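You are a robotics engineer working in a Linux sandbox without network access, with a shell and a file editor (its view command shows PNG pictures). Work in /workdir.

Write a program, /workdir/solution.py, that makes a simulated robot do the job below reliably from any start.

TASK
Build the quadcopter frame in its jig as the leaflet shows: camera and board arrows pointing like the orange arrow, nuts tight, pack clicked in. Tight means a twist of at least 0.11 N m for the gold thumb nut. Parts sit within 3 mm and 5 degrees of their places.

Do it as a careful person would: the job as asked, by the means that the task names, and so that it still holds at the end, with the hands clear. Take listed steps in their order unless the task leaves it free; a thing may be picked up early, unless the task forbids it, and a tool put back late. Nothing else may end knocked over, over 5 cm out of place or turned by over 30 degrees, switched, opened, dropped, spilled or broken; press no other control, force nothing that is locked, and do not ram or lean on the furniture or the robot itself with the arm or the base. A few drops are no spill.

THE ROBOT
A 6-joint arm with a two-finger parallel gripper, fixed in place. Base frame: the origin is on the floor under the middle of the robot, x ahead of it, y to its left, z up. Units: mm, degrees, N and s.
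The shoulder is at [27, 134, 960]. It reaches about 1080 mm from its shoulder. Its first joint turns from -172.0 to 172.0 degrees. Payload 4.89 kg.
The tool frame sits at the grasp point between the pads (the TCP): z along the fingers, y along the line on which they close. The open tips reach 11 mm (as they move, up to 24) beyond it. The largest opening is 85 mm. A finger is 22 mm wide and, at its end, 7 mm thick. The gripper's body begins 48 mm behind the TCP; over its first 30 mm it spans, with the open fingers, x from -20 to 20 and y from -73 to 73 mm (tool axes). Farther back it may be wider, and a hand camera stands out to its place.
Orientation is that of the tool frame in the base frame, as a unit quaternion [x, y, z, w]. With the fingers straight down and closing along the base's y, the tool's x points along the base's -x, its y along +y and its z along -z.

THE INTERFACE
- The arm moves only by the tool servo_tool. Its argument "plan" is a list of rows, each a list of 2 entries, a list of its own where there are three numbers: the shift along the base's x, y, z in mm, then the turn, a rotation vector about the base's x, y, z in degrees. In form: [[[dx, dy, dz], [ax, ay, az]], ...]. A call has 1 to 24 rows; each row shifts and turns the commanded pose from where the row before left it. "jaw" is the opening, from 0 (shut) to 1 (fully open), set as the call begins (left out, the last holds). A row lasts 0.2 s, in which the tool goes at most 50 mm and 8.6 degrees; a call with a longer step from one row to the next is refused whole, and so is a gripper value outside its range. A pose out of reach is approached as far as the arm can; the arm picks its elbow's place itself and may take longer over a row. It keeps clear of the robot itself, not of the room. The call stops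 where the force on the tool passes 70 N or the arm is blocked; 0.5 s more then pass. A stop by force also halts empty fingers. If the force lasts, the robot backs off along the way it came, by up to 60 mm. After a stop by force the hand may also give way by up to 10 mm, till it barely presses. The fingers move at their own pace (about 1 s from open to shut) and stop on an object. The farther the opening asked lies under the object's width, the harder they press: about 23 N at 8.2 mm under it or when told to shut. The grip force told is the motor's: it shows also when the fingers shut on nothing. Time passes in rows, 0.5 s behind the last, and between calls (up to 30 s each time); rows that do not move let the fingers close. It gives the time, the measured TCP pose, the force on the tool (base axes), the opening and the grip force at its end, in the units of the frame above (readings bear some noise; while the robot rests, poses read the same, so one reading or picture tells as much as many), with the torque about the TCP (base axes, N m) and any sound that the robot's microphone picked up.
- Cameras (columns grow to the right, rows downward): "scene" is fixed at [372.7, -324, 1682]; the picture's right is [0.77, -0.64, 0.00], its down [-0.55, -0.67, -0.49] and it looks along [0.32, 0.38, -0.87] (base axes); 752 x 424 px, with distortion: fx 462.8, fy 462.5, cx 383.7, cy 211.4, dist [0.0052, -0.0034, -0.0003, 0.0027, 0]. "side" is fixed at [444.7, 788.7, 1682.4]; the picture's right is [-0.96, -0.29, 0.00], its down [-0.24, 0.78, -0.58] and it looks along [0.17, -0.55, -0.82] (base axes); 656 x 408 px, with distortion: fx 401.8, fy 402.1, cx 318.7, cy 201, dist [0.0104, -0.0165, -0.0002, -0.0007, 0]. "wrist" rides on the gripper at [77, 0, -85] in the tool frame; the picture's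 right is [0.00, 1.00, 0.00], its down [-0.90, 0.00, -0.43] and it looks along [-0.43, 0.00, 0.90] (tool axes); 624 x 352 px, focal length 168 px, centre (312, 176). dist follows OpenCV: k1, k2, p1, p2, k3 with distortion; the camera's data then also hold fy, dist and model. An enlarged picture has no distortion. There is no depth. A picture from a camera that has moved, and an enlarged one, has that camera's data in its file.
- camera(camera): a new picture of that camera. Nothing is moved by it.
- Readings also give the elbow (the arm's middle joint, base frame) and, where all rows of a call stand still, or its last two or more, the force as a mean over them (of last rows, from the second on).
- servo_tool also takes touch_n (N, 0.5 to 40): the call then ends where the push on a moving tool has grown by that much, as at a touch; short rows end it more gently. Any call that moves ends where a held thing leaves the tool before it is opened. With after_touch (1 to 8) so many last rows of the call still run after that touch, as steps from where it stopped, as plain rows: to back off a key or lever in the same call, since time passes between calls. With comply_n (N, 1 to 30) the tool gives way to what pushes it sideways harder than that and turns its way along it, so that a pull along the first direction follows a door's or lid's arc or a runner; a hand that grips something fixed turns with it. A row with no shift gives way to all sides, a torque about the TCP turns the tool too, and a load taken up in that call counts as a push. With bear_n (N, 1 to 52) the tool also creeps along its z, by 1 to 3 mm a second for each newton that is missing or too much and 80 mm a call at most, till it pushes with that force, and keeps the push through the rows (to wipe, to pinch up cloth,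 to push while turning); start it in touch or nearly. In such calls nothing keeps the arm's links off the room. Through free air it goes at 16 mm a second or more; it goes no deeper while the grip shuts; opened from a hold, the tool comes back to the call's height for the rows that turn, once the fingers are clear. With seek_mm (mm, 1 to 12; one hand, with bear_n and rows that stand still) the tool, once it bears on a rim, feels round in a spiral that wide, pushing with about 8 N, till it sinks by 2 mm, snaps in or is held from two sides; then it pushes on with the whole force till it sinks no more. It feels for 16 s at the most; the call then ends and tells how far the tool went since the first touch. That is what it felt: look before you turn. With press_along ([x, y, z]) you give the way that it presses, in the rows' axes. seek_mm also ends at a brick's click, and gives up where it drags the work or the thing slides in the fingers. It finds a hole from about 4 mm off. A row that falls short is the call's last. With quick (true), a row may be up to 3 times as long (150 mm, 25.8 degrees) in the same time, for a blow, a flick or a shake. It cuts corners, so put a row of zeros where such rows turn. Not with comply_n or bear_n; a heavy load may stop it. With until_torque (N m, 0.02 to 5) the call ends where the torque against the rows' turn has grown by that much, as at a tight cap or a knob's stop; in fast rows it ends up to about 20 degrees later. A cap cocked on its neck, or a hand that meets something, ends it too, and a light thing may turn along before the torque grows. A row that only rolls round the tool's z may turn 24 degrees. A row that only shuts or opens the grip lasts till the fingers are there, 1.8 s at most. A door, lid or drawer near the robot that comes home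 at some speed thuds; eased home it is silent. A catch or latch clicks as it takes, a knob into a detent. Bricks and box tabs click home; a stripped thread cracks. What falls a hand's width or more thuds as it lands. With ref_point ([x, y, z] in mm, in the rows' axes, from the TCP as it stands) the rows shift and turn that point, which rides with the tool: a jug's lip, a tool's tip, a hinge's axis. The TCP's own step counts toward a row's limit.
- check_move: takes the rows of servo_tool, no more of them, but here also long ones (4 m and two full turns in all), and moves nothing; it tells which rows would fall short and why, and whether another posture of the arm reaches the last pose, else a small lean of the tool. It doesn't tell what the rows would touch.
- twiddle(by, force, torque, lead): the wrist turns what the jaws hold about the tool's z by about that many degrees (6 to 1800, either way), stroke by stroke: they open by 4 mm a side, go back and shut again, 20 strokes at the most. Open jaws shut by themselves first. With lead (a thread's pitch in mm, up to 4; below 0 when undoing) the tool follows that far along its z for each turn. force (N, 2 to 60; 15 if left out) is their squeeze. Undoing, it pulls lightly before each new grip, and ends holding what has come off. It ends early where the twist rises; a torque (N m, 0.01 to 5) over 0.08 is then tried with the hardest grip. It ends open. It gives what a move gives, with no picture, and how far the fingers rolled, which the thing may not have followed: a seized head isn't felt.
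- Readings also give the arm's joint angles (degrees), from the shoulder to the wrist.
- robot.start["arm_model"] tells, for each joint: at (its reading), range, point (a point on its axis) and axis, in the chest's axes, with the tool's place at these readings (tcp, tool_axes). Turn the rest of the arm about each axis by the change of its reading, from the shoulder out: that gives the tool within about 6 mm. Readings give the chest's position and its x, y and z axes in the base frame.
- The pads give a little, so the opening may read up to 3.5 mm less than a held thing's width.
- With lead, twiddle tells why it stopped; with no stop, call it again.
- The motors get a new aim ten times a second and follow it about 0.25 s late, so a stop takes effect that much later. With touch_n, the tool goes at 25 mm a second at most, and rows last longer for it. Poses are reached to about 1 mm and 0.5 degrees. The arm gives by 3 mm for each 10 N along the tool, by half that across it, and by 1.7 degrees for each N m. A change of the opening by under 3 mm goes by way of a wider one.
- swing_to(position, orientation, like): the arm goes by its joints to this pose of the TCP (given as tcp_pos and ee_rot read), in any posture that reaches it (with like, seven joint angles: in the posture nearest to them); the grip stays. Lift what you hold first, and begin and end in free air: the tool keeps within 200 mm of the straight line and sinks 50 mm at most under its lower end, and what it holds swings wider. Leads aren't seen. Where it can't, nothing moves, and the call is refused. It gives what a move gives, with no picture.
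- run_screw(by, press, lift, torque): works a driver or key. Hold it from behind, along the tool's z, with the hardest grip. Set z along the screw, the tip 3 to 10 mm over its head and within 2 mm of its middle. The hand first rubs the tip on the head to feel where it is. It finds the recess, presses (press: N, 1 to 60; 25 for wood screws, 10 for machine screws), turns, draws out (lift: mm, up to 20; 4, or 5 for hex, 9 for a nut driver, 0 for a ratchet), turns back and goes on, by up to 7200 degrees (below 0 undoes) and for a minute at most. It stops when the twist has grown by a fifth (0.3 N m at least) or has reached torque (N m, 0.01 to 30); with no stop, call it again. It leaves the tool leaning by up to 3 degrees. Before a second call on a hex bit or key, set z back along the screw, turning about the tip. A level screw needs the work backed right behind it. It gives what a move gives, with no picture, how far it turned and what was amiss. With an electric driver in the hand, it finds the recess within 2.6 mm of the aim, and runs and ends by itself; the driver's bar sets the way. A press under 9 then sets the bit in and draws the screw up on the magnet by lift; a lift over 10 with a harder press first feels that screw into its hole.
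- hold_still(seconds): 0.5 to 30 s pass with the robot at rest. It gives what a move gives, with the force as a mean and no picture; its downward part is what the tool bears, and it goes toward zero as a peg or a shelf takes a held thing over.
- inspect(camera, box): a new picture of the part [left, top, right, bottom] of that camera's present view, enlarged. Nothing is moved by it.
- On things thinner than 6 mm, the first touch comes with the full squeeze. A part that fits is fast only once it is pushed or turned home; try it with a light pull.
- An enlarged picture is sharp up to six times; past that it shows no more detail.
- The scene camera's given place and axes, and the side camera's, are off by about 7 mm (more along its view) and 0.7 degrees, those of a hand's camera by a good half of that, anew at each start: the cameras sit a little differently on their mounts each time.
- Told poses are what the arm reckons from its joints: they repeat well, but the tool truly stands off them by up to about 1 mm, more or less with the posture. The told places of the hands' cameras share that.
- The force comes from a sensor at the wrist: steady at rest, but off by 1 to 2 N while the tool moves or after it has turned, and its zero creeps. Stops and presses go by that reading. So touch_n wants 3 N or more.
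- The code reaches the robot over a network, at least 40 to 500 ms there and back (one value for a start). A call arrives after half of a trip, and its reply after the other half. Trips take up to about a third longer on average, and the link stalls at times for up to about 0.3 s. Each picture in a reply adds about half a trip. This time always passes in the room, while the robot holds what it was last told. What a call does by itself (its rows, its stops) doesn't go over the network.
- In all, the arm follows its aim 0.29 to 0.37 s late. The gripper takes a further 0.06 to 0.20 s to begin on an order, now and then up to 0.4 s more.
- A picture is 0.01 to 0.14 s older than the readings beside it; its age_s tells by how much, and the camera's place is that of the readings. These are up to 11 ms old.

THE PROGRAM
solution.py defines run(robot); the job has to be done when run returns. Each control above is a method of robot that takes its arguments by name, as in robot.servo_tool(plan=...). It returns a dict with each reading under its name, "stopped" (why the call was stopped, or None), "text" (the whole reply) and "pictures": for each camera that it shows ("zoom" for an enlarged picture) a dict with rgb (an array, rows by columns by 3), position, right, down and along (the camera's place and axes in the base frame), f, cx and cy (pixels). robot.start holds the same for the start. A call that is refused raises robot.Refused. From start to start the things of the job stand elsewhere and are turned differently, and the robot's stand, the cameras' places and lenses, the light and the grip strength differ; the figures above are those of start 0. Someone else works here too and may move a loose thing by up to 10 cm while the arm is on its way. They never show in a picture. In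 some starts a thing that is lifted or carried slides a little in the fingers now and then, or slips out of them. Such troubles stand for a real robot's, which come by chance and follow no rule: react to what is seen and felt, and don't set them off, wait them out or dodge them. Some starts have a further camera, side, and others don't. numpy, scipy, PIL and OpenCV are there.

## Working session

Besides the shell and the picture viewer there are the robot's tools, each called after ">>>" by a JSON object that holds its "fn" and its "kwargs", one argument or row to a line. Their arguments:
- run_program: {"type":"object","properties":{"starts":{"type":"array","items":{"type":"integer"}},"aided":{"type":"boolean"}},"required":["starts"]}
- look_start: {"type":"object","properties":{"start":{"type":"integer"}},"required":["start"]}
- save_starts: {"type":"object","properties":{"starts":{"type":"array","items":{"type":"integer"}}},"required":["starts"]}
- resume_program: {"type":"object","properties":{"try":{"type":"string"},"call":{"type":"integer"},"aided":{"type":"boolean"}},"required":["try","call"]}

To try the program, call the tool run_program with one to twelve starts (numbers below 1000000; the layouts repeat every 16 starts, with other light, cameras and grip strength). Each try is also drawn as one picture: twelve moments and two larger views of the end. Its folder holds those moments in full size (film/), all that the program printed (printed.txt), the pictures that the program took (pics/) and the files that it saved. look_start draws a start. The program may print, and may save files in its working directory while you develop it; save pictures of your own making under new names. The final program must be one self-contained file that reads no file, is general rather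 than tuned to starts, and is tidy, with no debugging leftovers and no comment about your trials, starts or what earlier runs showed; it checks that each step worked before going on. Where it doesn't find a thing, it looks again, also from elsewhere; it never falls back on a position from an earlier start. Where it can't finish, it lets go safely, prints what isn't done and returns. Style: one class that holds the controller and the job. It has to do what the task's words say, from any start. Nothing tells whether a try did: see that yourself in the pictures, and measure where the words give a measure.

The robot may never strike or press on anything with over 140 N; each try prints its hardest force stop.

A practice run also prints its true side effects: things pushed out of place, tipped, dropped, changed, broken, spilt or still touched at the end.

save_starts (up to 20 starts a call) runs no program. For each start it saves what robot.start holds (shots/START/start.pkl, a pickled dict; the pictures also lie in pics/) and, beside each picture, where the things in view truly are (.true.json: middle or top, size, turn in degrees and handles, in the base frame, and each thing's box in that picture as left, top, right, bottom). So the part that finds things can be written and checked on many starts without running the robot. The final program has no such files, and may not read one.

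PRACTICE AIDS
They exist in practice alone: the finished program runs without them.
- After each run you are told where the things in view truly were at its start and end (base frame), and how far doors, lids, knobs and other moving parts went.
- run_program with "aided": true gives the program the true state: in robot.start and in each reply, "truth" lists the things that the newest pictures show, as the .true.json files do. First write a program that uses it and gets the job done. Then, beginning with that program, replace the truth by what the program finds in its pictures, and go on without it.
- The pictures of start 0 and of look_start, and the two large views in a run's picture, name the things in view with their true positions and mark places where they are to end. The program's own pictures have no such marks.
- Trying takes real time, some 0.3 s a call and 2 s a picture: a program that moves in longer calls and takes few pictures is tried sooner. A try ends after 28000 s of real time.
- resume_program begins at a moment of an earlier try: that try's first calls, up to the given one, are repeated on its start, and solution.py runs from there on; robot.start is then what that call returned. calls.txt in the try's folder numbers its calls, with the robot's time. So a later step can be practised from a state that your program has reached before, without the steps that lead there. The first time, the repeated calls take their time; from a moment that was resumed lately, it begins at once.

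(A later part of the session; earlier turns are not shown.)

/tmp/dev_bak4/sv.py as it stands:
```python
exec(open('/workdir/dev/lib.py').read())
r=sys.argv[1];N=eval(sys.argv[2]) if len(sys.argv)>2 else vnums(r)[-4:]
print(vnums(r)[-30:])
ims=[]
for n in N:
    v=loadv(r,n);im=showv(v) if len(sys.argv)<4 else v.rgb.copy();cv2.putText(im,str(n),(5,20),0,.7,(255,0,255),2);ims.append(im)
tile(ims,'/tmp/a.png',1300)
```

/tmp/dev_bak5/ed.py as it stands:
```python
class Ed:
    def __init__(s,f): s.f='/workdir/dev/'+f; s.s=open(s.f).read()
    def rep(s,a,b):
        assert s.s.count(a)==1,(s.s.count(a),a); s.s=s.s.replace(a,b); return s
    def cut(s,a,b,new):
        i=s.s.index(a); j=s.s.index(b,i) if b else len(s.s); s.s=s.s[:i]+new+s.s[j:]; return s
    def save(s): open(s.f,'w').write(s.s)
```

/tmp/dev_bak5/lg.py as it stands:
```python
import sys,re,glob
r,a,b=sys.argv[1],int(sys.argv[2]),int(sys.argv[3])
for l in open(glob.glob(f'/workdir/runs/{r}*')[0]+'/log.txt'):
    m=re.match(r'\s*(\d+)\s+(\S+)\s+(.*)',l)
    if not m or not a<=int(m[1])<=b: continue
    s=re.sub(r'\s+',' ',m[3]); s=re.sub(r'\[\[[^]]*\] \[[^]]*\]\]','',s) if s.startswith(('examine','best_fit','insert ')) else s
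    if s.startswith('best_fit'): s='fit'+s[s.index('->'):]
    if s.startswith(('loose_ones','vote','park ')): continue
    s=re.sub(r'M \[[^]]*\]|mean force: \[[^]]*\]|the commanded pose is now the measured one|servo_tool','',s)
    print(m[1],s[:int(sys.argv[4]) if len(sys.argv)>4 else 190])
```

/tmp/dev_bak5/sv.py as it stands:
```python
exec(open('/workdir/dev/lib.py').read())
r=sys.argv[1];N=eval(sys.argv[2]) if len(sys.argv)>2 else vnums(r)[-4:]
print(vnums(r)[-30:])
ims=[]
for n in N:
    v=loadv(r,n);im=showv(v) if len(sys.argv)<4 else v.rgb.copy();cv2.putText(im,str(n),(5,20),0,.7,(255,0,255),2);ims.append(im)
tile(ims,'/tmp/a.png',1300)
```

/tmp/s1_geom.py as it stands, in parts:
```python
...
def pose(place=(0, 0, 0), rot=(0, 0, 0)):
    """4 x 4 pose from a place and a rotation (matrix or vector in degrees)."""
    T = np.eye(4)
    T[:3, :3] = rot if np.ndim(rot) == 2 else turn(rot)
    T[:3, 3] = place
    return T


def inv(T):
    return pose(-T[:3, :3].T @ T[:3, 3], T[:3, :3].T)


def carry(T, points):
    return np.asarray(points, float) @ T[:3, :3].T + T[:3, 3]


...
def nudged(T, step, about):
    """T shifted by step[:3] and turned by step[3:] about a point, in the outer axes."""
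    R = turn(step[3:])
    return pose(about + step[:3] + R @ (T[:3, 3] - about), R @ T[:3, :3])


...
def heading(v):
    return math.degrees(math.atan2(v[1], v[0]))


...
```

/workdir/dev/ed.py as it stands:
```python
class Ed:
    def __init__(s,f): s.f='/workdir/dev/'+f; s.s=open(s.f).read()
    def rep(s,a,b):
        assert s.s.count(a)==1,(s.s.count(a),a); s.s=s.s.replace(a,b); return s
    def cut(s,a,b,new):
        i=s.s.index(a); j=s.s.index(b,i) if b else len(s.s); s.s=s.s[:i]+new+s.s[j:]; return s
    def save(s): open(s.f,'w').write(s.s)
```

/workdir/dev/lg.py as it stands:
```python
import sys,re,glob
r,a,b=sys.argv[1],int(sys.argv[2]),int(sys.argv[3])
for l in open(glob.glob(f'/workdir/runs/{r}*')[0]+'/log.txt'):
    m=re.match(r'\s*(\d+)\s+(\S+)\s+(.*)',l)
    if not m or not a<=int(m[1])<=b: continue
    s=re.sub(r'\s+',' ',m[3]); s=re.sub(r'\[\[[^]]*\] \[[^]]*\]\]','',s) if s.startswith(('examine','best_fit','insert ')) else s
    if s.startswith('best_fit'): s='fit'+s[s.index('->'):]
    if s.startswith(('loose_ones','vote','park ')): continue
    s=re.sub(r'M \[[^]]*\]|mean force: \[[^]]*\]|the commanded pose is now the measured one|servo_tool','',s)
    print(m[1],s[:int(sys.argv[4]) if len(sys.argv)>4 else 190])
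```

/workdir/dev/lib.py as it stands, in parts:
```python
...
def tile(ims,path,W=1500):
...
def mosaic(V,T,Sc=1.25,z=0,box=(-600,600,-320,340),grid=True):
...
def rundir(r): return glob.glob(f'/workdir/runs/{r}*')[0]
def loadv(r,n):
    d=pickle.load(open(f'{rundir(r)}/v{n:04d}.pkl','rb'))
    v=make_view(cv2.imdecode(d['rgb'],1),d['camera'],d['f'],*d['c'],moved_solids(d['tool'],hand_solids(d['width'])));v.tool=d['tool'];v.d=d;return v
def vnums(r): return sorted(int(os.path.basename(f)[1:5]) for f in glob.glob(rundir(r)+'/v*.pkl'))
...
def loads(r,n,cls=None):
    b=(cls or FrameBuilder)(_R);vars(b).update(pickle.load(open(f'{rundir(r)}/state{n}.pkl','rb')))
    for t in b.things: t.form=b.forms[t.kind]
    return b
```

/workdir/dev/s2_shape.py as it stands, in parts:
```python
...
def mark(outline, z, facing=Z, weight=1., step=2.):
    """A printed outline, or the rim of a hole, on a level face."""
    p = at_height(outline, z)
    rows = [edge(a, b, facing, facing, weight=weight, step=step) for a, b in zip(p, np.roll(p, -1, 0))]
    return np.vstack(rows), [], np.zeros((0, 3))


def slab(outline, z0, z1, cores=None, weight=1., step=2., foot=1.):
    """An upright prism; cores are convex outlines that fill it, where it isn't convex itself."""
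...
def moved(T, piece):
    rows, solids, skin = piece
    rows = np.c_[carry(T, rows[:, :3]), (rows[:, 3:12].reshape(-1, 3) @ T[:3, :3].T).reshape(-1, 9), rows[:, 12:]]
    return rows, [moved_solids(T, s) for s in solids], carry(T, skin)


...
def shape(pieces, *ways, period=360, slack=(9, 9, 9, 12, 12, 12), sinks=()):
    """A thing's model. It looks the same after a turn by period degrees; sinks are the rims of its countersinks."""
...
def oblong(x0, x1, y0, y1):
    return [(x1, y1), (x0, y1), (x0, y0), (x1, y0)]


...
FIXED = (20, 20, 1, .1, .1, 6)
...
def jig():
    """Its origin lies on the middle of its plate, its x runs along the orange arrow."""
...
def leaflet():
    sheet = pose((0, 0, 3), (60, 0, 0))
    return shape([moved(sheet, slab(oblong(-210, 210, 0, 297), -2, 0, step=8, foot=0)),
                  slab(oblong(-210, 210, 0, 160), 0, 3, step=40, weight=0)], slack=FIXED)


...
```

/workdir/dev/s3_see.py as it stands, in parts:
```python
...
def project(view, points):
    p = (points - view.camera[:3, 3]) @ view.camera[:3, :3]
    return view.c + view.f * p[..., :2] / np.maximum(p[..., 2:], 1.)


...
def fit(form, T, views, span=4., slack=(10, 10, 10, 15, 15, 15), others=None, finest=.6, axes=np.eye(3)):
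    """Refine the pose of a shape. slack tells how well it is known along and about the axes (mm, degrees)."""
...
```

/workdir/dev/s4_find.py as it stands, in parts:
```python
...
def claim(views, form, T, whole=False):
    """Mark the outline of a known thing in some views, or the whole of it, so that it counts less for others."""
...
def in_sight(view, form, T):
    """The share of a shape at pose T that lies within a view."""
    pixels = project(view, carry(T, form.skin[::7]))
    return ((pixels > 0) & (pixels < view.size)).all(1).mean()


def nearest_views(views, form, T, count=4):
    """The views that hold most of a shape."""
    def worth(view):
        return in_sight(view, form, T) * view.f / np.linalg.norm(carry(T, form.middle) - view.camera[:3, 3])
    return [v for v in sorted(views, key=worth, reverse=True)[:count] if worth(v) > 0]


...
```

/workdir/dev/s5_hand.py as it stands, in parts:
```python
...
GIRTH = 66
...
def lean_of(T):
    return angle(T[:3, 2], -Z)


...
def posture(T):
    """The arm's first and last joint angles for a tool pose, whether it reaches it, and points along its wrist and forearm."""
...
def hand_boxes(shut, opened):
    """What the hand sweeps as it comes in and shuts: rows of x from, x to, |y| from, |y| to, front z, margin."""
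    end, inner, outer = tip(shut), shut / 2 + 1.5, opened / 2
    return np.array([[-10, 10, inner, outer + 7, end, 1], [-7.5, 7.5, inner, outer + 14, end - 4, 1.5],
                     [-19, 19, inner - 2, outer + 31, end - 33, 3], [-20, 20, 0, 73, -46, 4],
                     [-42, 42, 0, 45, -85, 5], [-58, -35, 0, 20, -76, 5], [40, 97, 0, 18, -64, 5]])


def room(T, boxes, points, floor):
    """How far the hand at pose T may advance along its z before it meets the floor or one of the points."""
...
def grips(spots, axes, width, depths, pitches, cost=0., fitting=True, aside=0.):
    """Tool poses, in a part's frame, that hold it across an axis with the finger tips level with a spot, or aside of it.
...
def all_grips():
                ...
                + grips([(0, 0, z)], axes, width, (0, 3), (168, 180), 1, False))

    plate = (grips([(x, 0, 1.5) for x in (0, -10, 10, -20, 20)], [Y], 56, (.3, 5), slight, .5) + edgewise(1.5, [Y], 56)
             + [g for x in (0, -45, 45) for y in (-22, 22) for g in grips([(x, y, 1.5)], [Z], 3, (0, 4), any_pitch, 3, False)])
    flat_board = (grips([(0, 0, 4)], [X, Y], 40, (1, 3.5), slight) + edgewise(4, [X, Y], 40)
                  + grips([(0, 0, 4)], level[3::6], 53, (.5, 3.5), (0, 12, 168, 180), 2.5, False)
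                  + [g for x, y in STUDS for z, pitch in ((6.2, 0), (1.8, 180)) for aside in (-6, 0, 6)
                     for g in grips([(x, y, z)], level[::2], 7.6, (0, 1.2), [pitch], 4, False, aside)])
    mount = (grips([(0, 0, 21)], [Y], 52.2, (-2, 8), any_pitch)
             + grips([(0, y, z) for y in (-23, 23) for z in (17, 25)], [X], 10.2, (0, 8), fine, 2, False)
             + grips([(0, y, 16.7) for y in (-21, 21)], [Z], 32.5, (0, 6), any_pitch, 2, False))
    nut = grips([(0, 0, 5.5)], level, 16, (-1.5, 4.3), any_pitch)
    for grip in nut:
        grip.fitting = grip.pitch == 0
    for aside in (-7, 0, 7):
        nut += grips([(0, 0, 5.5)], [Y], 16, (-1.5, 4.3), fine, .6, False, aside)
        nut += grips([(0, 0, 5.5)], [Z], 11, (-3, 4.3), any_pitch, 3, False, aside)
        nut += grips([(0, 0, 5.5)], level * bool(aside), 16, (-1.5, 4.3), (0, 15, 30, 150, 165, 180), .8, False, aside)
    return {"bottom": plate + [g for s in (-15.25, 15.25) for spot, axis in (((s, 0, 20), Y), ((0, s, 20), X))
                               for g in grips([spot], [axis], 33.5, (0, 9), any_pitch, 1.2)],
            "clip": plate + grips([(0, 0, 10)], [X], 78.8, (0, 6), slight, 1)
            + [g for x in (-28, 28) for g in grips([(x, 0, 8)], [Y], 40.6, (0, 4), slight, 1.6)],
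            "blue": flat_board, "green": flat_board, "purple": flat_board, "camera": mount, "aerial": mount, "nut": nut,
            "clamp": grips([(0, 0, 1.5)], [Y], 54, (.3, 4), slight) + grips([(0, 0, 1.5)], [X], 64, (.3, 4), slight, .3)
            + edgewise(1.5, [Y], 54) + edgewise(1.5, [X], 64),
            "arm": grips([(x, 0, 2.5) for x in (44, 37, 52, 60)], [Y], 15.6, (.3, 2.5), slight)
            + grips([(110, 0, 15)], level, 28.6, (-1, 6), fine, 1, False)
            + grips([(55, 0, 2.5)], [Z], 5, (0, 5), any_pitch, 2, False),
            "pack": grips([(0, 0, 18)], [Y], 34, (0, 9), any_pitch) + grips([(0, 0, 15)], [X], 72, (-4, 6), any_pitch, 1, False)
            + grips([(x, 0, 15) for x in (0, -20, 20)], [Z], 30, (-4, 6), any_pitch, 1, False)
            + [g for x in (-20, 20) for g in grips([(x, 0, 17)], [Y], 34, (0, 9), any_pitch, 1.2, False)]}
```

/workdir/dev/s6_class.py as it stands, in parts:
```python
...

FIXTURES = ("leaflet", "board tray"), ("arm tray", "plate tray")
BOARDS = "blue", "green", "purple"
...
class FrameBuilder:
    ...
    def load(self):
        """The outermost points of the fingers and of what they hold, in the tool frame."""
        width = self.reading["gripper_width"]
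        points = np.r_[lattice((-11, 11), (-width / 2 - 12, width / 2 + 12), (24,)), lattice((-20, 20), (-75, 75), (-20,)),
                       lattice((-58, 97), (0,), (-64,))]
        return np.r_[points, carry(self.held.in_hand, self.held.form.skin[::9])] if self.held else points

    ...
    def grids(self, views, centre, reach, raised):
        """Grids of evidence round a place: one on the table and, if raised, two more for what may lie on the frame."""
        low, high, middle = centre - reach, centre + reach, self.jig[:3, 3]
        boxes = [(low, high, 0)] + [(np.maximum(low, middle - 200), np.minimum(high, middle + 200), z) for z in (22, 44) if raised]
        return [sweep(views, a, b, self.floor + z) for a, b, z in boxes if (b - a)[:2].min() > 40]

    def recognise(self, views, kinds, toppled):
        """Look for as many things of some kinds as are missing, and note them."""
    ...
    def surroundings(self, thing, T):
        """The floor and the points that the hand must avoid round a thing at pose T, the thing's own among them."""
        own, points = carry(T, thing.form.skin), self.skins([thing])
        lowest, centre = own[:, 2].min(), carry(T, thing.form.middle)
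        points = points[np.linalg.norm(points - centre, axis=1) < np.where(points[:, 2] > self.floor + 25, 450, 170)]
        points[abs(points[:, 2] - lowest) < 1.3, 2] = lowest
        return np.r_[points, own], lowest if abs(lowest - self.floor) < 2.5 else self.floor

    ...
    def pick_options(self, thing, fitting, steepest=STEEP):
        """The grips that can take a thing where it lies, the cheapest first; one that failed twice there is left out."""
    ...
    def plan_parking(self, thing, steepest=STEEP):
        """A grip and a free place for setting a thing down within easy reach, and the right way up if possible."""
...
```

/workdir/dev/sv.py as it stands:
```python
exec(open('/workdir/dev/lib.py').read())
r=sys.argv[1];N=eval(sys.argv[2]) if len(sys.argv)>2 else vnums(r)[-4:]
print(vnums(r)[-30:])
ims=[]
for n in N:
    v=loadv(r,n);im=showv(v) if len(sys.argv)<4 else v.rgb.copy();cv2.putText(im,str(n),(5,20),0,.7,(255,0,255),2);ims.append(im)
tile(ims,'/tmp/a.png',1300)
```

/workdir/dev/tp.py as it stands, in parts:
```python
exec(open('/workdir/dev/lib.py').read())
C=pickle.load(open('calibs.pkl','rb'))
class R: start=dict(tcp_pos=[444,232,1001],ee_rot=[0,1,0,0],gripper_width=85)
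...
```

```bash
cd /workdir/dev; ls /workdir/runs/022_start209/state* /workdir/runs/026_start257/state*| tr '\n' ' '; cat > /tmp/t9.py <<'E'
exec(open('/workdir/dev/lib.py').read())
C=pickle.load(open('calibs.pkl','rb'))
def rep(b):
    t=[t for t in b.things if t.kind=='aerial'][0]
    print([ (x.kind,carry(inv(b.jig),x.T[:3,3]).round(),round(heading((inv(b.jig)@x.T)[:3,0]))) for x in b.things if x.kind in('leaflet','aerial','board tray')])
    pts,fl=b.surroundings(t,t.T);rows=[]
    for g in b.grips['aerial']:
        tool=t.T@g.T
        if lean_of(tool)>62: continue
        p=posture(tool);boxes=hand_boxes(g.width,g.width+5)
        r=room(tool,boxes,pts,fl)
        high=pts[pts[:,2]>p.joints[:,2].min()-GIRTH]
        d=np.linalg.norm(high[:,None]-p.joints,axis=2).min(0)
        globals()['GIRTH'],G0=0,GIRTH;r0=room(tool,boxes,pts,fl);globals()['GIRTH']=G0
        if r0>g.least-3: rows.append((r0,'w%.0f pitch %.0f lean %.0f within %s stretch %.0f last %.0f room %.1f room0 %.1f least %.0f gaps %s'%(g.width,g.pitch,lean_of(tool),p.within,p.stretch,p.last,r,r0,g.least,d.round())))
    for r in sorted(rows)[::-1][:14]: print(r[1])
for r in ('022_start209','026_start257'):
    n=sorted(int(f.split('state')[1][:-4]) for f in glob.glob(rundir(r)+'/state*'))[3]
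    b=loads(r,n);b.balked=[];rep(b)
E
python /tmp/t9.py; python sv.py 022_start209 "[272,273]"
```

```text
/workdir/runs/022_start209/state110.pkl /workdir/runs/022_start209/state137.pkl /workdir/runs/022_start209/state156.pkl /workdir/runs/022_start209/state175.pkl /workdir/runs/022_start209/state192.pkl /workdir/runs/022_start209/state209.pkl /workdir/runs/022_start209/state229.pkl /workdir/runs/022_start209/state250.pkl /workdir/runs/022_start209/state269.pkl /workdir/runs/022_start209/state305.pkl /workdir/runs/022_start209/state326.pkl /workdir/runs/022_start209/state345.pkl /workdir/runs/022_start209/state363.pkl /workdir/runs/022_start209/state379.pkl /workdir/runs/022_start209/state397.pkl /workdir/runs/022_start209/state413.pkl /workdir/runs/022_start209/state435.pkl /workdir/runs/022_start209/state63.pkl /workdir/runs/026_start257/state153.pkl /workdir/runs/026_start257/state187.pkl /workdir/runs/026_start257/state207.pkl /workdir/runs/026_start257/state227.pkl /workdir/runs/026_start257/state259.pkl /workdir/runs/026_start257/state302.pkl /workdir/runs/026_start257/state83.pkl [('board tray', array([290.,   3.,   0.]), 180), ('leaflet', array([ -8., 171.,  -6.]), -1), ('aerial', array([249., 168.,  -3.]), -115)]
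w52 pitch 15 lean 48 within False stretch 1019 last 0 room 18.7 room0 18.7 least -2 gaps [121. 148. 168. 121. 108. 171. 235. 230. 238.]
w10 pitch 0 lean 33 within False stretch 954 last 89 room 17.7 room0 17.7 least 0 gaps [118. 134. 148. 127. 138. 198. 260. 269. 286.]
w10 pitch 0 lean 33 within False stretch 954 last -91 room 17.7 room0 17.7 least 0 gaps [118. 134. 148. 127. 138. 198. 260. 269. 286.]
w10 pitch 0 lean 33 within False stretch 960 last 91 room 16.9 room0 16.9 least 0 gaps [ 77.  93. 111.  84. 102. 159. 219. 232. 254.]
w10 pitch 0 lean 33 within False stretch 960 last -89 room 16.9 room0 16.9 least 0 gaps [ 77.  93. 111.  84. 102. 159. 219. 232. 254.]
w10 pitch 8 lean 34 within False stretch 954 last 90 room 16.8 room0 16.8 least 0 gaps [ 99. 123. 143. 116. 129. 188. 250. 259. 278.]
w10 pitch 8 lean 34 within False stretch 954 last -90 room 16.8 room0 16.8 least 0 gaps [ 99. 123. 143. 116. 129. 188. 250. 259. 278.]
w10 pitch 8 lean 34 within False stretch 957 last 91 room 16.8 room0 16.8 least 0 gaps [ 94. 102. 113.  94. 110. 168. 229. 240. 261.]
w10 pitch 8 lean 34 within False stretch 957 last -89 room 16.8 room0 16.8 least 0 gaps [ 94. 102. 113.  94. 110. 168. 229. 240. 261.]
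w10 pitch 8 lean 34 within False stretch 949 last 88 room 16.8 room0 16.8 least 0 gaps [142. 166. 184. 159. 167. 229. 291. 296. 310.]
w10 pitch 8 lean 34 within False stretch 949 last -92 room 16.8 room0 16.8 least 0 gaps [142. 166. 184. 159. 167. 229. 291. 296. 310.]
w10 pitch 15 lean 36 within False stretch 944 last 86 room 16.2 room0 16.2 least 0 gaps [164. 197. 220. 190. 195. 257. 320. 323. 334.]
w10 pitch 15 lean 36 within False stretch 944 last -94 room 16.2 room0 16.2 least 0 gaps [164. 197. 220. 190. 195. 257. 320. 323. 334.]
w10 pitch 45 lean 54 within False stretch 912 last 77 room 15.9 room0 15.9 least 0 gaps [238. 297. 339. 290. 290. 352. 414. 410. 413.]
[('leaflet', array([-16., 172.,  -6.]), -1), ('board tray', array([290.,   4.,  -0.]), 0), ('aerial', array([248., 169.,  -3.]), -115)]
w52 pitch 15 lean 48 within False stretch 1017 last 0 room 18.7 room0 18.7 least -2 gaps [129. 155. 175. 130. 118. 181. 244. 240. 247.]
w10 pitch 0 lean 33 within False stretch 959 last 92 room 18.0 room0 18.0 least 0 gaps [ 86. 102. 120.  93. 109. 167. 228. 240. 261.]
w10 pitch 0 lean 33 within False stretch 959 last -88 room 18.0 room0 18.0 least 0 gaps [ 86. 102. 120.  93. 109. 167. 228. 240. 261.]
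w10 pitch 0 lean 33 within False stretch 952 last 89 room 17.8 room0 17.8 least 0 gaps [127. 144. 158. 136. 147. 207. 269. 277. 293.]
w10 pitch 0 lean 33 within False stretch 952 last -91 room 17.8 room0 17.8 least 0 gaps [127. 144. 158. 136. 147. 207. 269. 277. 293.]
w10 pitch 8 lean 34 within False stretch 952 last 90 room 17.2 room0 17.2 least 0 gaps [108. 133. 153. 125. 137. 197. 259. 268. 285.]
w10 pitch 8 lean 34 within False stretch 952 last -90 room 17.2 room0 17.2 least 0 gaps [108. 133. 153. 125. 137. 197. 259. 268. 285.]
w10 pitch 8 lean 34 within False stretch 956 last 91 room 17.0 room0 17.0 least 0 gaps [103. 111. 122. 103. 118. 177. 238. 249. 269.]
w10 pitch 8 lean 34 within False stretch 956 last -89 room 17.0 room0 17.0 least 0 gaps [103. 111. 122. 103. 118. 177. 238. 249. 269.]
w10 pitch 8 lean 34 within False stretch 947 last 88 room 17.0 room0 17.0 least 0 gaps [151. 175. 194. 168. 176. 237. 300. 305. 318.]
w10 pitch 8 lean 34 within False stretch 947 last -92 room 17.0 room0 17.0 least 0 gaps [151. 175. 194. 168. 176. 237. 300. 305. 318.]
w10 pitch 15 lean 36 within False stretch 942 last 86 room 16.3 room0 16.3 least 0 gaps [174. 206. 230. 199. 204. 266. 329. 331. 342.]
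w10 pitch 15 lean 36 within False stretch 942 last -94 room 16.3 room0 16.3 least 0 gaps [174. 206. 230. 199. 204. 266. 329. 331. 342.]
w10 pitch 45 lean 54 within False stretch 910 last 78 room 16.0 room0 16.0 least 0 gaps [247. 306. 348. 298. 299. 361. 423. 419. 421.]
[345, 347, 349, 355, 357, 359, 363, 365, 367, 373, 375, 379, 381, 383, 389, 391, 393, 397, 399, 401, 407, 409, 413, 416, 418, 424, 426, 428, 430, 435]Traceback (most recent call last):
  File "/workdir/dev/sv.py", line 6, in <module>
    v=loadv(r,n);im=showv(v) if len(sys.argv)<4 else v.rgb.copy();cv2.putText(im,str(n),(5,20),0,.7,(255,0,255),2);ims.append(im)
  File "<string>", line 88, in loadv
FileNotFoundError: [Errno 2] No such file or directory: '/workdir/runs/022_start209/v0272.pkl'
```

View /tmp/a.png

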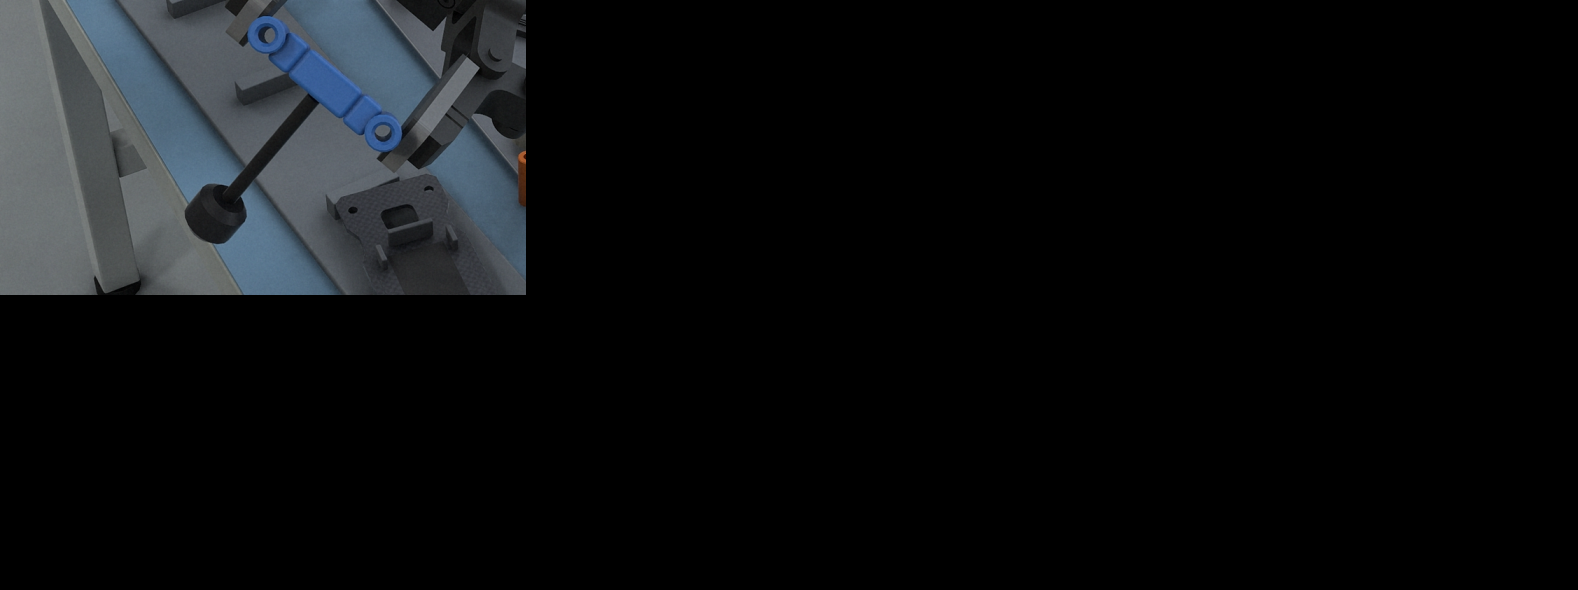

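```bash
cd /workdir/dev; cat > /tmp/t9.py <<'E'
exec(open('/workdir/dev/lib.py').read())
C=pickle.load(open('calibs.pkl','rb'))
def rep(b):
    t=[t for t in b.things if t.kind=='aerial'][0]
    pts,fl=b.surroundings(t,t.T);rows=[]
    for g in b.grips['aerial']:
        tool=t.T@g.T
        if lean_of(tool)>62: continue
        p=posture(tool);boxes=hand_boxes(g.width,g.width+5)
        if p.stretch>830: continue
        r=room(tool,boxes,pts,fl)
        high=pts[pts[:,2]>p.joints[:,2].min()-GIRTH]
        d=np.linalg.norm(high[:,None]-p.joints,axis=2).min(0)
        own=room(tool,boxes,carry(t.T,t.form.skin),fl)
        rows.append((r,'w%.0f at %s pitch %.0f lean %.0f within %s stretch %.0f last %.0f room %.1f own %.1f least %.0f mingap %.0f'%(g.width,g.T[:3,3].round(),g.pitch,lean_of(tool),p.within,p.stretch,p.last,r,own,g.least,d.min())))
    for r in sorted(rows)[::-1][:16]: print(r[1])
    print(b.plan_parking(t))
for r in ('022_start209','026_start257'):
    n=sorted(int(f.split('state')[1][:-4]) for f in glob.glob(rundir(r)+'/state*'))[3]
    b=loads(r,n);b.balked=[];rep(b)
E
python /tmp/t9.py 2>&1 | cut -c1-200; python lg.py 022_start209 273 284
```

```text
w52 at [20.  0. 26.] pitch 75 lean 42 within False stretch 644 last -180 room 1.8 own 17.8 least -2 mingap 173
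w52 at [18.  0. 31.] pitch 60 lean 27 within True stretch 682 last 0 room -7.2 own 17.3 least -2 mingap 155
w52 at [18.  0. 31.] pitch 60 lean 27 within False stretch 682 last -180 room -7.2 own 17.3 least -2 mingap 155
w52 at [20.  0. 26.] pitch 75 lean 42 within True stretch 644 last 0 room -7.6 own 17.8 least -2 mingap 173
w52 at [14.  0. 35.] pitch 45 lean 12 within True stretch 738 last 0 room -21.8 own 18.3 least -2 mingap 130
w52 at [14.  0. 35.] pitch 45 lean 12 within False stretch 738 last -180 room -21.8 own 18.3 least -2 mingap 130
w52 at [10.  0. 39.] pitch 30 lean 3 within False stretch 806 last 0 room -33.2 own 19.4 least -2 mingap 104
w52 at [10.  0. 39.] pitch 30 lean 3 within False stretch 806 last -180 room -33.2 own 19.4 least -2 mingap 104
w32 at [23. 27. 17.] pitch 15 lean 58 within True stretch 620 last 86 room -53.7 own -20.6 least 0 mingap 79
w32 at [23. 27. 17.] pitch 15 lean 58 within True stretch 620 last -94 room -53.7 own -20.6 least 0 mingap 79
w32 at [ 23. -15.  17.] pitch 15 lean 58 within True stretch 626 last 88 room -62.4 own -20.6 least 0 mingap 70
w32 at [ 23. -15.  17.] pitch 15 lean 58 within True stretch 626 last -92 room -62.4 own -20.6 least 0 mingap 70
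w52 at [20.  0. 21.] pitch 90 lean 57 within True stretch 630 last 0 room -99.0 own -27.4 least -2 mingap 49
w52 at [20.  0. 21.] pitch 90 lean 57 within False stretch 630 last -180 room -99.0 own 21.1 least -2 mingap 49
w32 at [23. 21. 17.] pitch 0 lean 57 within True stretch 622 last 89 room -99.0 own -16.2 least 0 mingap 56
w32 at [23. 21. 17.] pitch 0 lean 57 within True stretch 622 last -91 room -99.0 own -16.2 least 0 mingap 56
None
w52 at [20.  0. 26.] pitch 75 lean 42 within False stretch 644 last -179 room 3.2 own 17.8 least -2 mingap 173
w52 at [18.  0. 31.] pitch 60 lean 27 within True stretch 681 last 1 room -0.3 own 17.3 least -2 mingap 157
w52 at [18.  0. 31.] pitch 60 lean 27 within False stretch 681 last -179 room -0.3 own 17.3 least -2 mingap 157
w52 at [14.  0. 35.] pitch 45 lean 12 within True stretch 737 last 1 room -1.5 own 18.2 least -2 mingap 134
w52 at [14.  0. 35.] pitch 45 lean 12 within False stretch 737 last -179 room -1.5 own 18.2 least -2 mingap 134
w52 at [20.  0. 26.] pitch 75 lean 42 within True stretch 644 last 1 room -8.7 own 17.8 least -2 mingap 173
w52 at [10.  0. 39.] pitch 30 lean 3 within True stretch 805 last 1 room -24.8 own 19.5 least -2 mingap 110
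w52 at [10.  0. 39.] pitch 30 lean 3 within False stretch 805 last -179 room -24.8 own 19.5 least -2 mingap 110
w32 at [23. 27. 17.] pitch 15 lean 59 within True stretch 621 last 86 room -54.5 own -22.2 least 0 mingap 78
w32 at [23. 27. 17.] pitch 15 lean 59 within True stretch 621 last -94 room -54.5 own -22.2 least 0 mingap 78
w32 at [ 23. -15.  17.] pitch 15 lean 59 within True stretch 626 last 89 room -63.2 own -22.0 least 0 mingap 67
w32 at [ 23. -15.  17.] pitch 15 lean 59 within True stretch 626 last -91 room -63.2 own -22.0 least 0 mingap 67
w52 at [20.  0. 21.] pitch 90 lean 57 within True stretch 631 last 1 room -99.0 own -29.1 least -2 mingap 47
w52 at [20.  0. 21.] pitch 90 lean 57 within False stretch 631 last -179 room -99.0 own 21.3 least -2 mingap 47
w32 at [23. 21. 17.] pitch 0 lean 57 within True stretch 623 last 90 room -99.0 own -16.6 least 0 mingap 54
w32 at [23. 21. 17.] pitch 0 lean 57 within True stretch 623 last -90 room -99.0 own -16.6 least 0 mingap 54
namespace(grip=namespace(T=array([[ 0.71,  0.  , -0.71, 14.41],
       [ 0.  , -1.  ,  0.  ,  0.  ],
       [-0.71,  0.  , -0.71, 35.41],
       [ 0.  ,  0.  ,  0.  ,  1.  ]]), width=52.2, pitch=45, least=-2, depth=8, fitting=False, cost=0.0), depth=np.float64(-1.7545828812516675), gap=2.5, cost=np.float64(3.1897262450439032), goal=arra
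       [   0.84,    0.  ,   -0.54, -427.45],
       [   0.54,    0.  ,    0.84,  742.67],
       [   0.  ,    0.  ,    0.  ,    1.  ]]))
273 fit-> <fit 0.60 m0.60 seen801 >
273 examine <aerial [ 944.3 -266. 748.8] yaw 155 tilt 33>  -> True <aerial [ 945. -266.2 748.6] yaw 154 tilt 33>
273 plan_parking <aerial [ 945. -266.2 748.6] yaw 154 tilt 33> -> <plan w52.2 at[20. 0. 26.] pitch75 d0.8 gap4 c4.7>
279 see_held -> <..> [[20.44 -0.01 24.46] [-142.6 -0.2 109.8]]
279 pick <aerial [ 945. -266.2 748.6] yaw 154 tilt 33> <plan w52.2 at[20. 0. 26.] pitch75 d0.8 gap4 c4.7> -> True
284 set_down [[ 561.55 -428.69 743.34] [ 26. -25.8 87.2]] -> None
```

```bash
cd /workdir/dev; python - <<'E'
from ed import Ed
e=Ed('s5_hand.py')
e.rep('''    mount = (grips([(0, 0, 21)], [Y], 52.2, (-2, 8), any_pitch)
''','''    mount = (grips([(0, 0, 21)], [Y], 52.2, (-2, 8), any_pitch)
             + grips([(0, 0, z) for z in (8, 17, 27)], [Y], 52.2, (-2, 8), fine, .8, False)
''')
e.rep('''"camera": mount, "aerial": mount, "nut": nut,
''','''"camera": mount, "nut": nut,
            "aerial": mount + grips([(-.866 * k, 0, 10.5 + k / 2) for k in (20, 35)], [Y], 4.1, (0, 4), any_pitch, 3, False),
''')
e.save()
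E
cat > /tmp/t9.py <<'E'
exec(open('/workdir/dev/lib.py').read())
b=loads('022_start209',269);b.balked=[]
for t in b.things:
    if t.kind=='board tray' and t.T[:3,0]@b.jig[:3,0]<0: t.T=t.T@pose(rot=180*Z)
t=[t for t in b.things if t.kind=='aerial'][0]
T0=t.T
rng=np.random.default_rng(0)
for k in range(12):
    t.T=nudged(T0,np.r_[rng.normal(0,2,2),0,0,0,rng.normal(0,2)]*(k>0),T0[:3,3])
    t0=time.time();o=b.pick_options(t,False,60);p=b.plan_parking(t)
    print(len(o),p and 'w%.0f at %s pitch %.0f d%.1f gap %.1f lean %.0f'%(p.grip.width,p.grip.T[:3,3].round(),p.grip.pitch,p.depth,p.gap,lean_of(t.T@p.grip.T)),'%.1fs'%(time.time()-t0))
E
python /tmp/t9.py; python - <<'E'
import pickle
d=pickle.load(open('/workdir/shots/0/start.pkl','rb'))
for j in d['arm_model']['joints'] if 'joints' in d['arm_model'] else d['arm_model']: print(j)
E
```

```text
5 w52 at [19.  0. 16.] pitch 68 d-1.3 gap 4.0 lean 34 0.5s
8 w52 at [20.  0. 32.] pitch 75 d1.5 gap 7.0 lean 42 0.6s
0 None 0.7s
10 w52 at [19.  0. 35.] pitch 68 d1.3 gap 4.0 lean 34 0.5s
14 w52 at [19.  0. 35.] pitch 68 d-0.3 gap 7.0 lean 34 0.5s
9 w52 at [19.  0. 25.] pitch 68 d-1.1 gap 4.0 lean 34 0.5s
2 w52 at [20.  0. 32.] pitch 75 d1.3 gap 4.0 lean 42 0.5s
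3 w52 at [20.  0. 32.] pitch 75 d-0.1 gap 7.0 lean 42 0.5s
1 w52 at [20.  0. 32.] pitch 75 d0.7 gap 2.5 lean 42 0.5s
10 w52 at [19.  0. 35.] pitch 68 d1.3 gap 4.0 lean 34 0.5s
10 w52 at [19.  0. 35.] pitch 68 d1.0 gap 4.0 lean 34 0.5s
4 w52 at [20.  0. 32.] pitch 75 d1.4 gap 7.0 lean 42 0.5s
at
range
point
axis
slides
tcp
tool_axes
```

```bash
cd /workdir/dev; python - <<'E'
import pickle
d=pickle.load(open('/workdir/shots/0/start.pkl','rb'))
print(d['arm_model']['range'],d['arm_model']['at'])
E
python sv.py 026_start257 "vnums(r)[:1]" >/dev/null 2>&1; cat sv.py; cat > /tmp/t10.py <<'E'
exec(open('/workdir/dev/lib.py').read())
r='026_start257'
b=loads(r,83)
V=[loadv(r,n) for n in vnums(r)[2:17]]
for v in V: v.camera=v.tool@b.mount
im=mosaic(V,b.jig,2.5,0,(100,500,-40,300),1)
tile([im],'/tmp/a.png')
E
python /tmp/t10.py
```

```text
[[-170.0, 170.0], [-95.0, 112.0], [0.0, 0.0], [2.0, 164.0], [-66.0, 273.0], [-170.0, 170.0], [-175.0, 175.0]] [13.69, -5.14, 0.0, 116.0, 110.86, 89.97, 13.73]
exec(open('/workdir/dev/lib.py').read())
r=sys.argv[1];N=eval(sys.argv[2]) if len(sys.argv)>2 else vnums(r)[-4:]
print(vnums(r)[-30:])
ims=[]
for n in N:
    v=loadv(r,n);im=showv(v) if len(sys.argv)<4 else v.rgb.copy();cv2.putText(im,str(n),(5,20),0,.7,(255,0,255),2);ims.append(im)
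tile(ims,'/tmp/a.png',1300)
```

View /tmp/a.png

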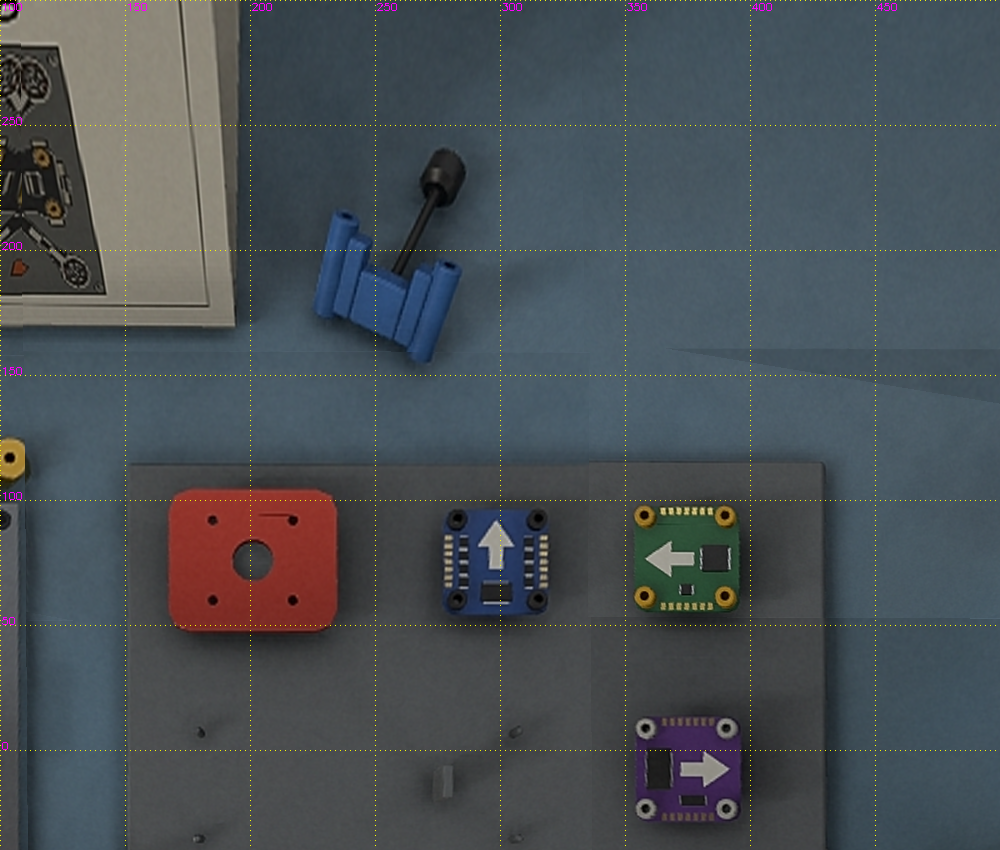

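```bash
cd /workdir/dev; cat > /tmp/t10.py <<'E'
exec(open('/workdir/dev/lib.py').read())
r='026_start257'
b=loads(r,83)
V=[loadv(r,n) for n in vnums(r)[2:17]]
for v in V: v.camera=v.tool@b.mount
L=[t for t in b.things if t.kind=='leaflet'][0]
ims=[]
for v in sorted(V,key=lambda v:-in_sight(v,L.form,L.T))[:3]:
    xs,ys=np.meshgrid(np.arange(-230,230,.5),np.arange(200,-20,-.5))
    W=carry(L.T@pose((0,0,3),(60,0,0)),np.stack([xs,ys,0*xs],-1))
    im=cv2.remap(v.rgb,(project(v,W)-.5).astype(np.float32),None,cv2.INTER_CUBIC)
    for a in (-210,-200,200,210): im[::6,int((a+230)*2)]=(0,255,0)
    for a in (0,10): im[int((200-a)*2),::6]=(0,255,0)
    ims.append(im)
tile(ims,'/tmp/a.png',1000)
E
python /tmp/t10.py
```

```text
(no output)
```

View /tmp/a.png

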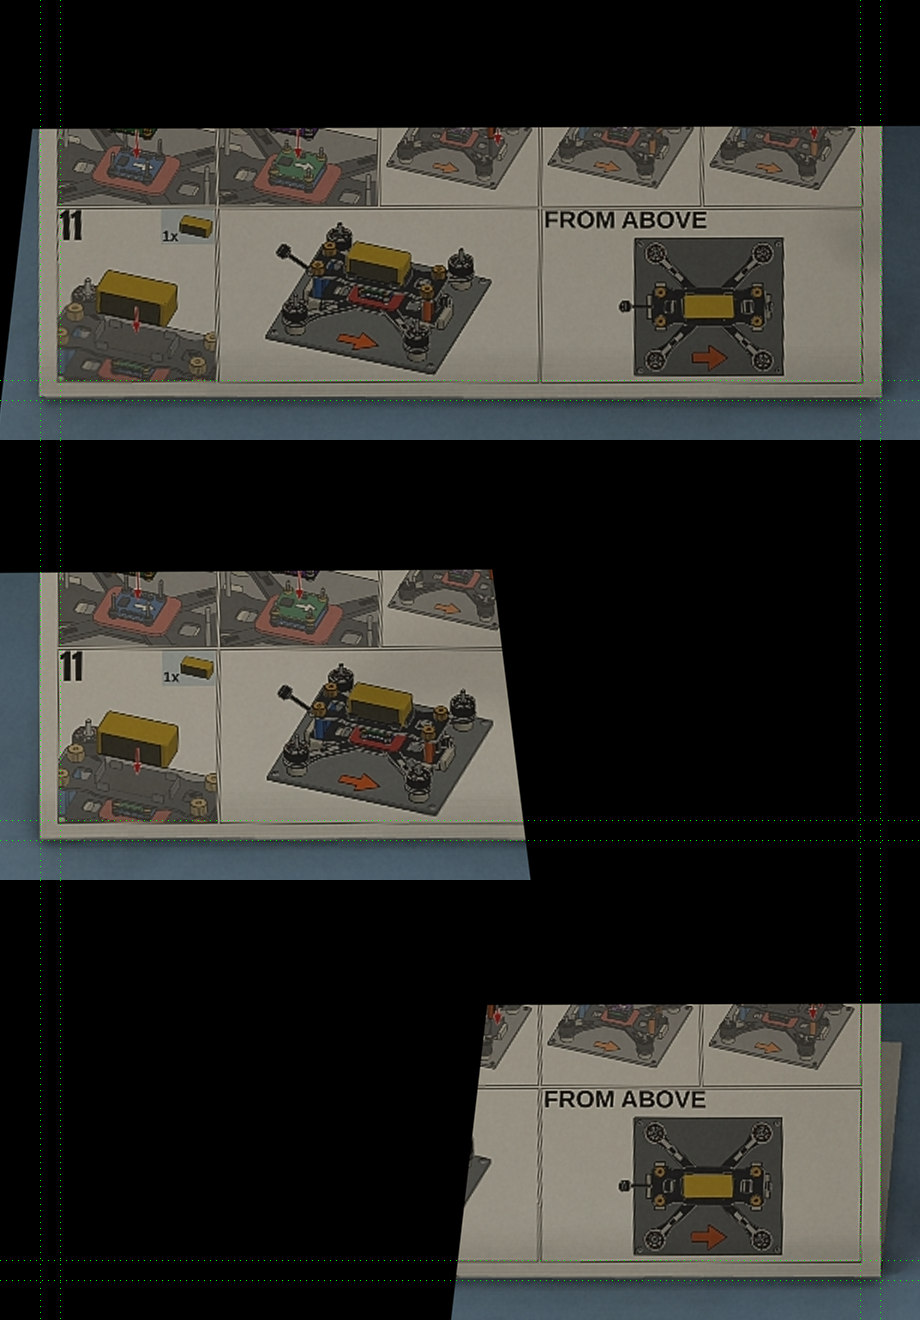

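```bash
cd /workdir/dev; python - <<'E'
from ed import Ed
e=Ed('s2_shape.py')
e.rep('''    return shape([moved(sheet, slab(oblong(-210, 210, 0, 297), -2, 0, step=8, foot=0)),
''','''    return shape([moved(sheet, slab(oblong(-210, 210, 1.5, 297), -2, 0, step=8, foot=0)),
                  moved(sheet, mark(oblong(-201.5, 201.5, 9, 289), 0, weight=.6, step=8)),
''')
e.save()
e=Ed('s5_hand.py')
e.rep("[-20, 20, 0, 73, -46, 4]","[-20, 20, 0, 65 + opened / 10.6, -46, 4]")
e.save()
E
cat > /tmp/t11.py <<'E'
exec(open('/workdir/dev/lib.py').read())
for r in sorted(glob.glob('/workdir/runs/02[1256]_start*')):
    r=os.path.basename(r)
    n=min(int(f.split('state')[1][:-4]) for f in glob.glob(rundir(r)+'/state*'))
    b=loads(r,n)
    old=[t for t in b.things if t.kind=='leaflet'][0].T
    V=[loadv(r,n) for n in vnums(r)[2:23]];V=V[:15]+V[15::3]
    for v in V: v.camera=v.tool@b.mount
    b.things=[t for t in b.things if t.kind=='jig'];b.done=0
    claim(V,b.things[0].form,b.jig)
    b.recognise(V,FIXTURES[0],False)
    new=[t for t in b.things if t.kind=='leaflet'][0].T
    f=lambda T:(carry(inv(b.jig),T[:3,3])[:2].round(1),round(heading((inv(b.jig)@T)[:3,0]),1))
    print(r,int(r.split('start')[1])%16,f(old),f(new),flush=True)
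E
python /tmp/t11.py | sort -k2 -n; sed -i "s/^rng=/t_=[x for x in b.things if x.kind=='leaflet'][0];t_.T=shifted(t_.T,-8*b.jig[:3,0])\nrng=/" /tmp/t9.py; sed -i 's/^exec(open.*/&/' /tmp/t9.py; python /tmp/t9.py | tail -12
```

```text
022_start209 1 (array([ -7.5, 171.2]), -0.7) (array([-16.4, 170.5]), -0.7)
022_start210 2 (array([ 41.2, 184.4]), 6.2) (array([ 41.2, 183.7]), 6.2)
021_start211 3 (array([ 67.8, 183.1]), 9.2) (array([ 69.1, 180.7]), 9.1)
021_start212 4 (array([-63.3, 186.7]), -1.0) (array([-63.4, 185.8]), -1.0)
021_start214 6 (array([ 20.2, 207.3]), 9.0) (array([ 28.5, 208.5]), 8.8)
021_start215 7 (array([-32. , 178.8]), 7.0) (array([-32., 177.]), 7.3)
021_start217 9 (array([ 25.1, 203.8]), 10.6) (array([ 25.3, 203.1]), 10.6)
021_start219 11 (array([ 12.8, 202.3]), -1.7) (array([ 12.6, 201.7]), -1.8)
021_start14 14 (array([-45. , 176.8]), -3.0) (array([-45., 176.]), -2.9)
021_start223 15 (array([ 54.4, 161.3]), 4.9) (array([ 54.5, 160.3]), 4.9)
9 w52 at [14.  0. 41.] pitch 45 d0.2 gap 2.5 lean 12 0.5s
16 w52 at [14.  0. 35.] pitch 45 d-1.7 gap 2.5 lean 12 0.5s
1 w52 at [20.  0. 32.] pitch 75 d-1.8 gap 2.5 lean 42 0.5s
26 w52 at [14.  0. 35.] pitch 45 d5.0 gap 2.5 lean 12 0.5s
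34 w52 at [14.  0. 35.] pitch 45 d4.8 gap 2.5 lean 12 0.5s
19 w52 at [14.  0. 35.] pitch 45 d2.4 gap 2.5 lean 12 0.5s
3 w52 at [20.  0. 32.] pitch 75 d-0.1 gap 7.0 lean 42 0.5s
7 w52 at [14.  0. 41.] pitch 45 d-0.6 gap 2.5 lean 12 0.5s
3 w52 at [19.  0. 35.] pitch 68 d-1.4 gap 2.5 lean 34 0.5s
23 w52 at [14.  0. 35.] pitch 45 d3.1 gap 2.5 lean 12 0.5s
20 w52 at [14.  0. 35.] pitch 45 d0.8 gap 2.5 lean 12 0.5s
7 w52 at [16.  0. 39.] pitch 52 d-1.8 gap 2.5 lean 19 0.5sTraceback (most recent call last):
  File "/tmp/t11.py", line 12, in <module>
    new=[t for t in b.things if t.kind=='leaflet'][0].T
        ~~~~~~~~~~~~~~~~~~~~~~~~~~~~~~~~~~~~~~~~~~^^^
IndexError: list index out of range
```

```bash
cd /workdir/dev; python - <<'E'
s=open('/tmp/t11.py').read()
s=s.replace("    new=[t","    g=b.grids(V,b.jig[:3,3],abs(b.jig[:3,:3])@(620,320,0),False)[0]\n    if not any(t.kind=='leaflet' for t in b.things): print(r,'MISSED',vnums(r)[:26]);continue\n    new=[t")
s=s.replace("    print(r,int","    for v in V: v.fresh[:]=1\n    ff=fit(S['leaflet'],new,nearest_views(V,S['leaflet'],new),3,FIXED,None,1.5)\n    print(r,int").replace("f(new),flush","f(new),'score %.2f seen %.0f'%(ff.score,ff.seen),flush").replace('02[1256]','02[256]')
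open('/tmp/t11.py','w').write(s)
E
python /tmp/t11.py | sort -k2 -n
```

```text
022_start216 MISSED [3, 5, 7, 9, 11, 13, 15, 17, 19, 21, 23, 25, 27, 29, 31, 33, 35, 37, 39, 41, 43, 45, 47, 49, 51, 53]
026_start256 0 (array([  0.2, 157. ]), -0.1) (array([  0.2, 156.5]), -0.0) score 0.73 seen 2813
022_start209 1 (array([ -7.5, 171.2]), -0.7) (array([-16.4, 170.5]), -0.7) score 0.82 seen 2505
026_start257 1 (array([-16.4, 171.7]), -0.5) (array([-16.5, 171.1]), -0.5) score 0.84 seen 2654
022_start210 2 (array([ 41.2, 184.4]), 6.2) (array([ 41.2, 183.7]), 6.2) score 0.81 seen 2428
026_start258 2 (array([ 41.5, 184.7]), 6.2) (array([ 41.6, 183.9]), 6.2) score 0.75 seen 2289
022_start227 3 (array([ 68.8, 181.5]), 8.5) (array([ 69. , 180.5]), 8.5) score 0.74 seen 2148
025_start243 3 (array([ 68.7, 181.1]), 8.6) (array([ 77.4, 181.7]), 8.7) score 0.56 seen 2149
026_start260 4 (array([-63.5, 186.4]), -0.9) (array([-63.5, 185.6]), -1.0) score 0.81 seen 2169
025_start229 5 (array([ 47.5, 153.6]), 2.2) (array([ 47.6, 152.7]), 2.2) score 0.77 seen 2526
026_start262 6 (array([ 19. , 207.4]), 8.8) (array([ 28.3, 208.2]), 9.0) score 0.41 seen 2242
025_start231 7 (array([-31.8, 177.2]), 7.2) (array([-23.2, 177.2]), 7.3) score 0.51 seen 2258
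026_start264 8 (array([-37.5, 198.4]), -9.2) (array([-37.7, 197.7]), -9.2) score 0.80 seen 2272
026_start265 9 (array([ 24.8, 203.8]), 10.7) (array([ 25.1, 203. ]), 10.8) score 0.74 seen 2249
022_start218 10 (array([-81.7, 166.5]), -2.8) (array([-81.7, 165.7]), -2.8) score 0.80 seen 2435
026_start266 10 (array([-81.7, 166.2]), -2.8) (array([-81.9, 165.4]), -2.8) score 0.80 seen 2136
022_start235 11 (array([ 13. , 202.1]), -1.9) (array([ 12.9, 201.4]), -1.9) score 0.79 seen 2255
025_start251 11 (array([ 13. , 202.2]), -1.9) (array([ 12.8, 201.4]), -1.9) score 0.77 seen 2254
022_start221 13 (array([ 13.4, 204.5]), 1.4) (array([ 13.3, 203.8]), 1.3) score 0.73 seen 2264
022_start239 15 (array([ 54.6, 161.2]), 4.9) (array([ 54.7, 160.3]), 4.8) score 0.77 seen 2556
025_start239 15 (array([ 54.4, 161.4]), 4.9) (array([ 54.6, 160.5]), 4.9) score 0.75 seen 2541
025_start255 15 (array([ 54.8, 161.4]), 5.0) (array([ 55. , 160.7]), 5.0) score 0.78 seen 2528
```

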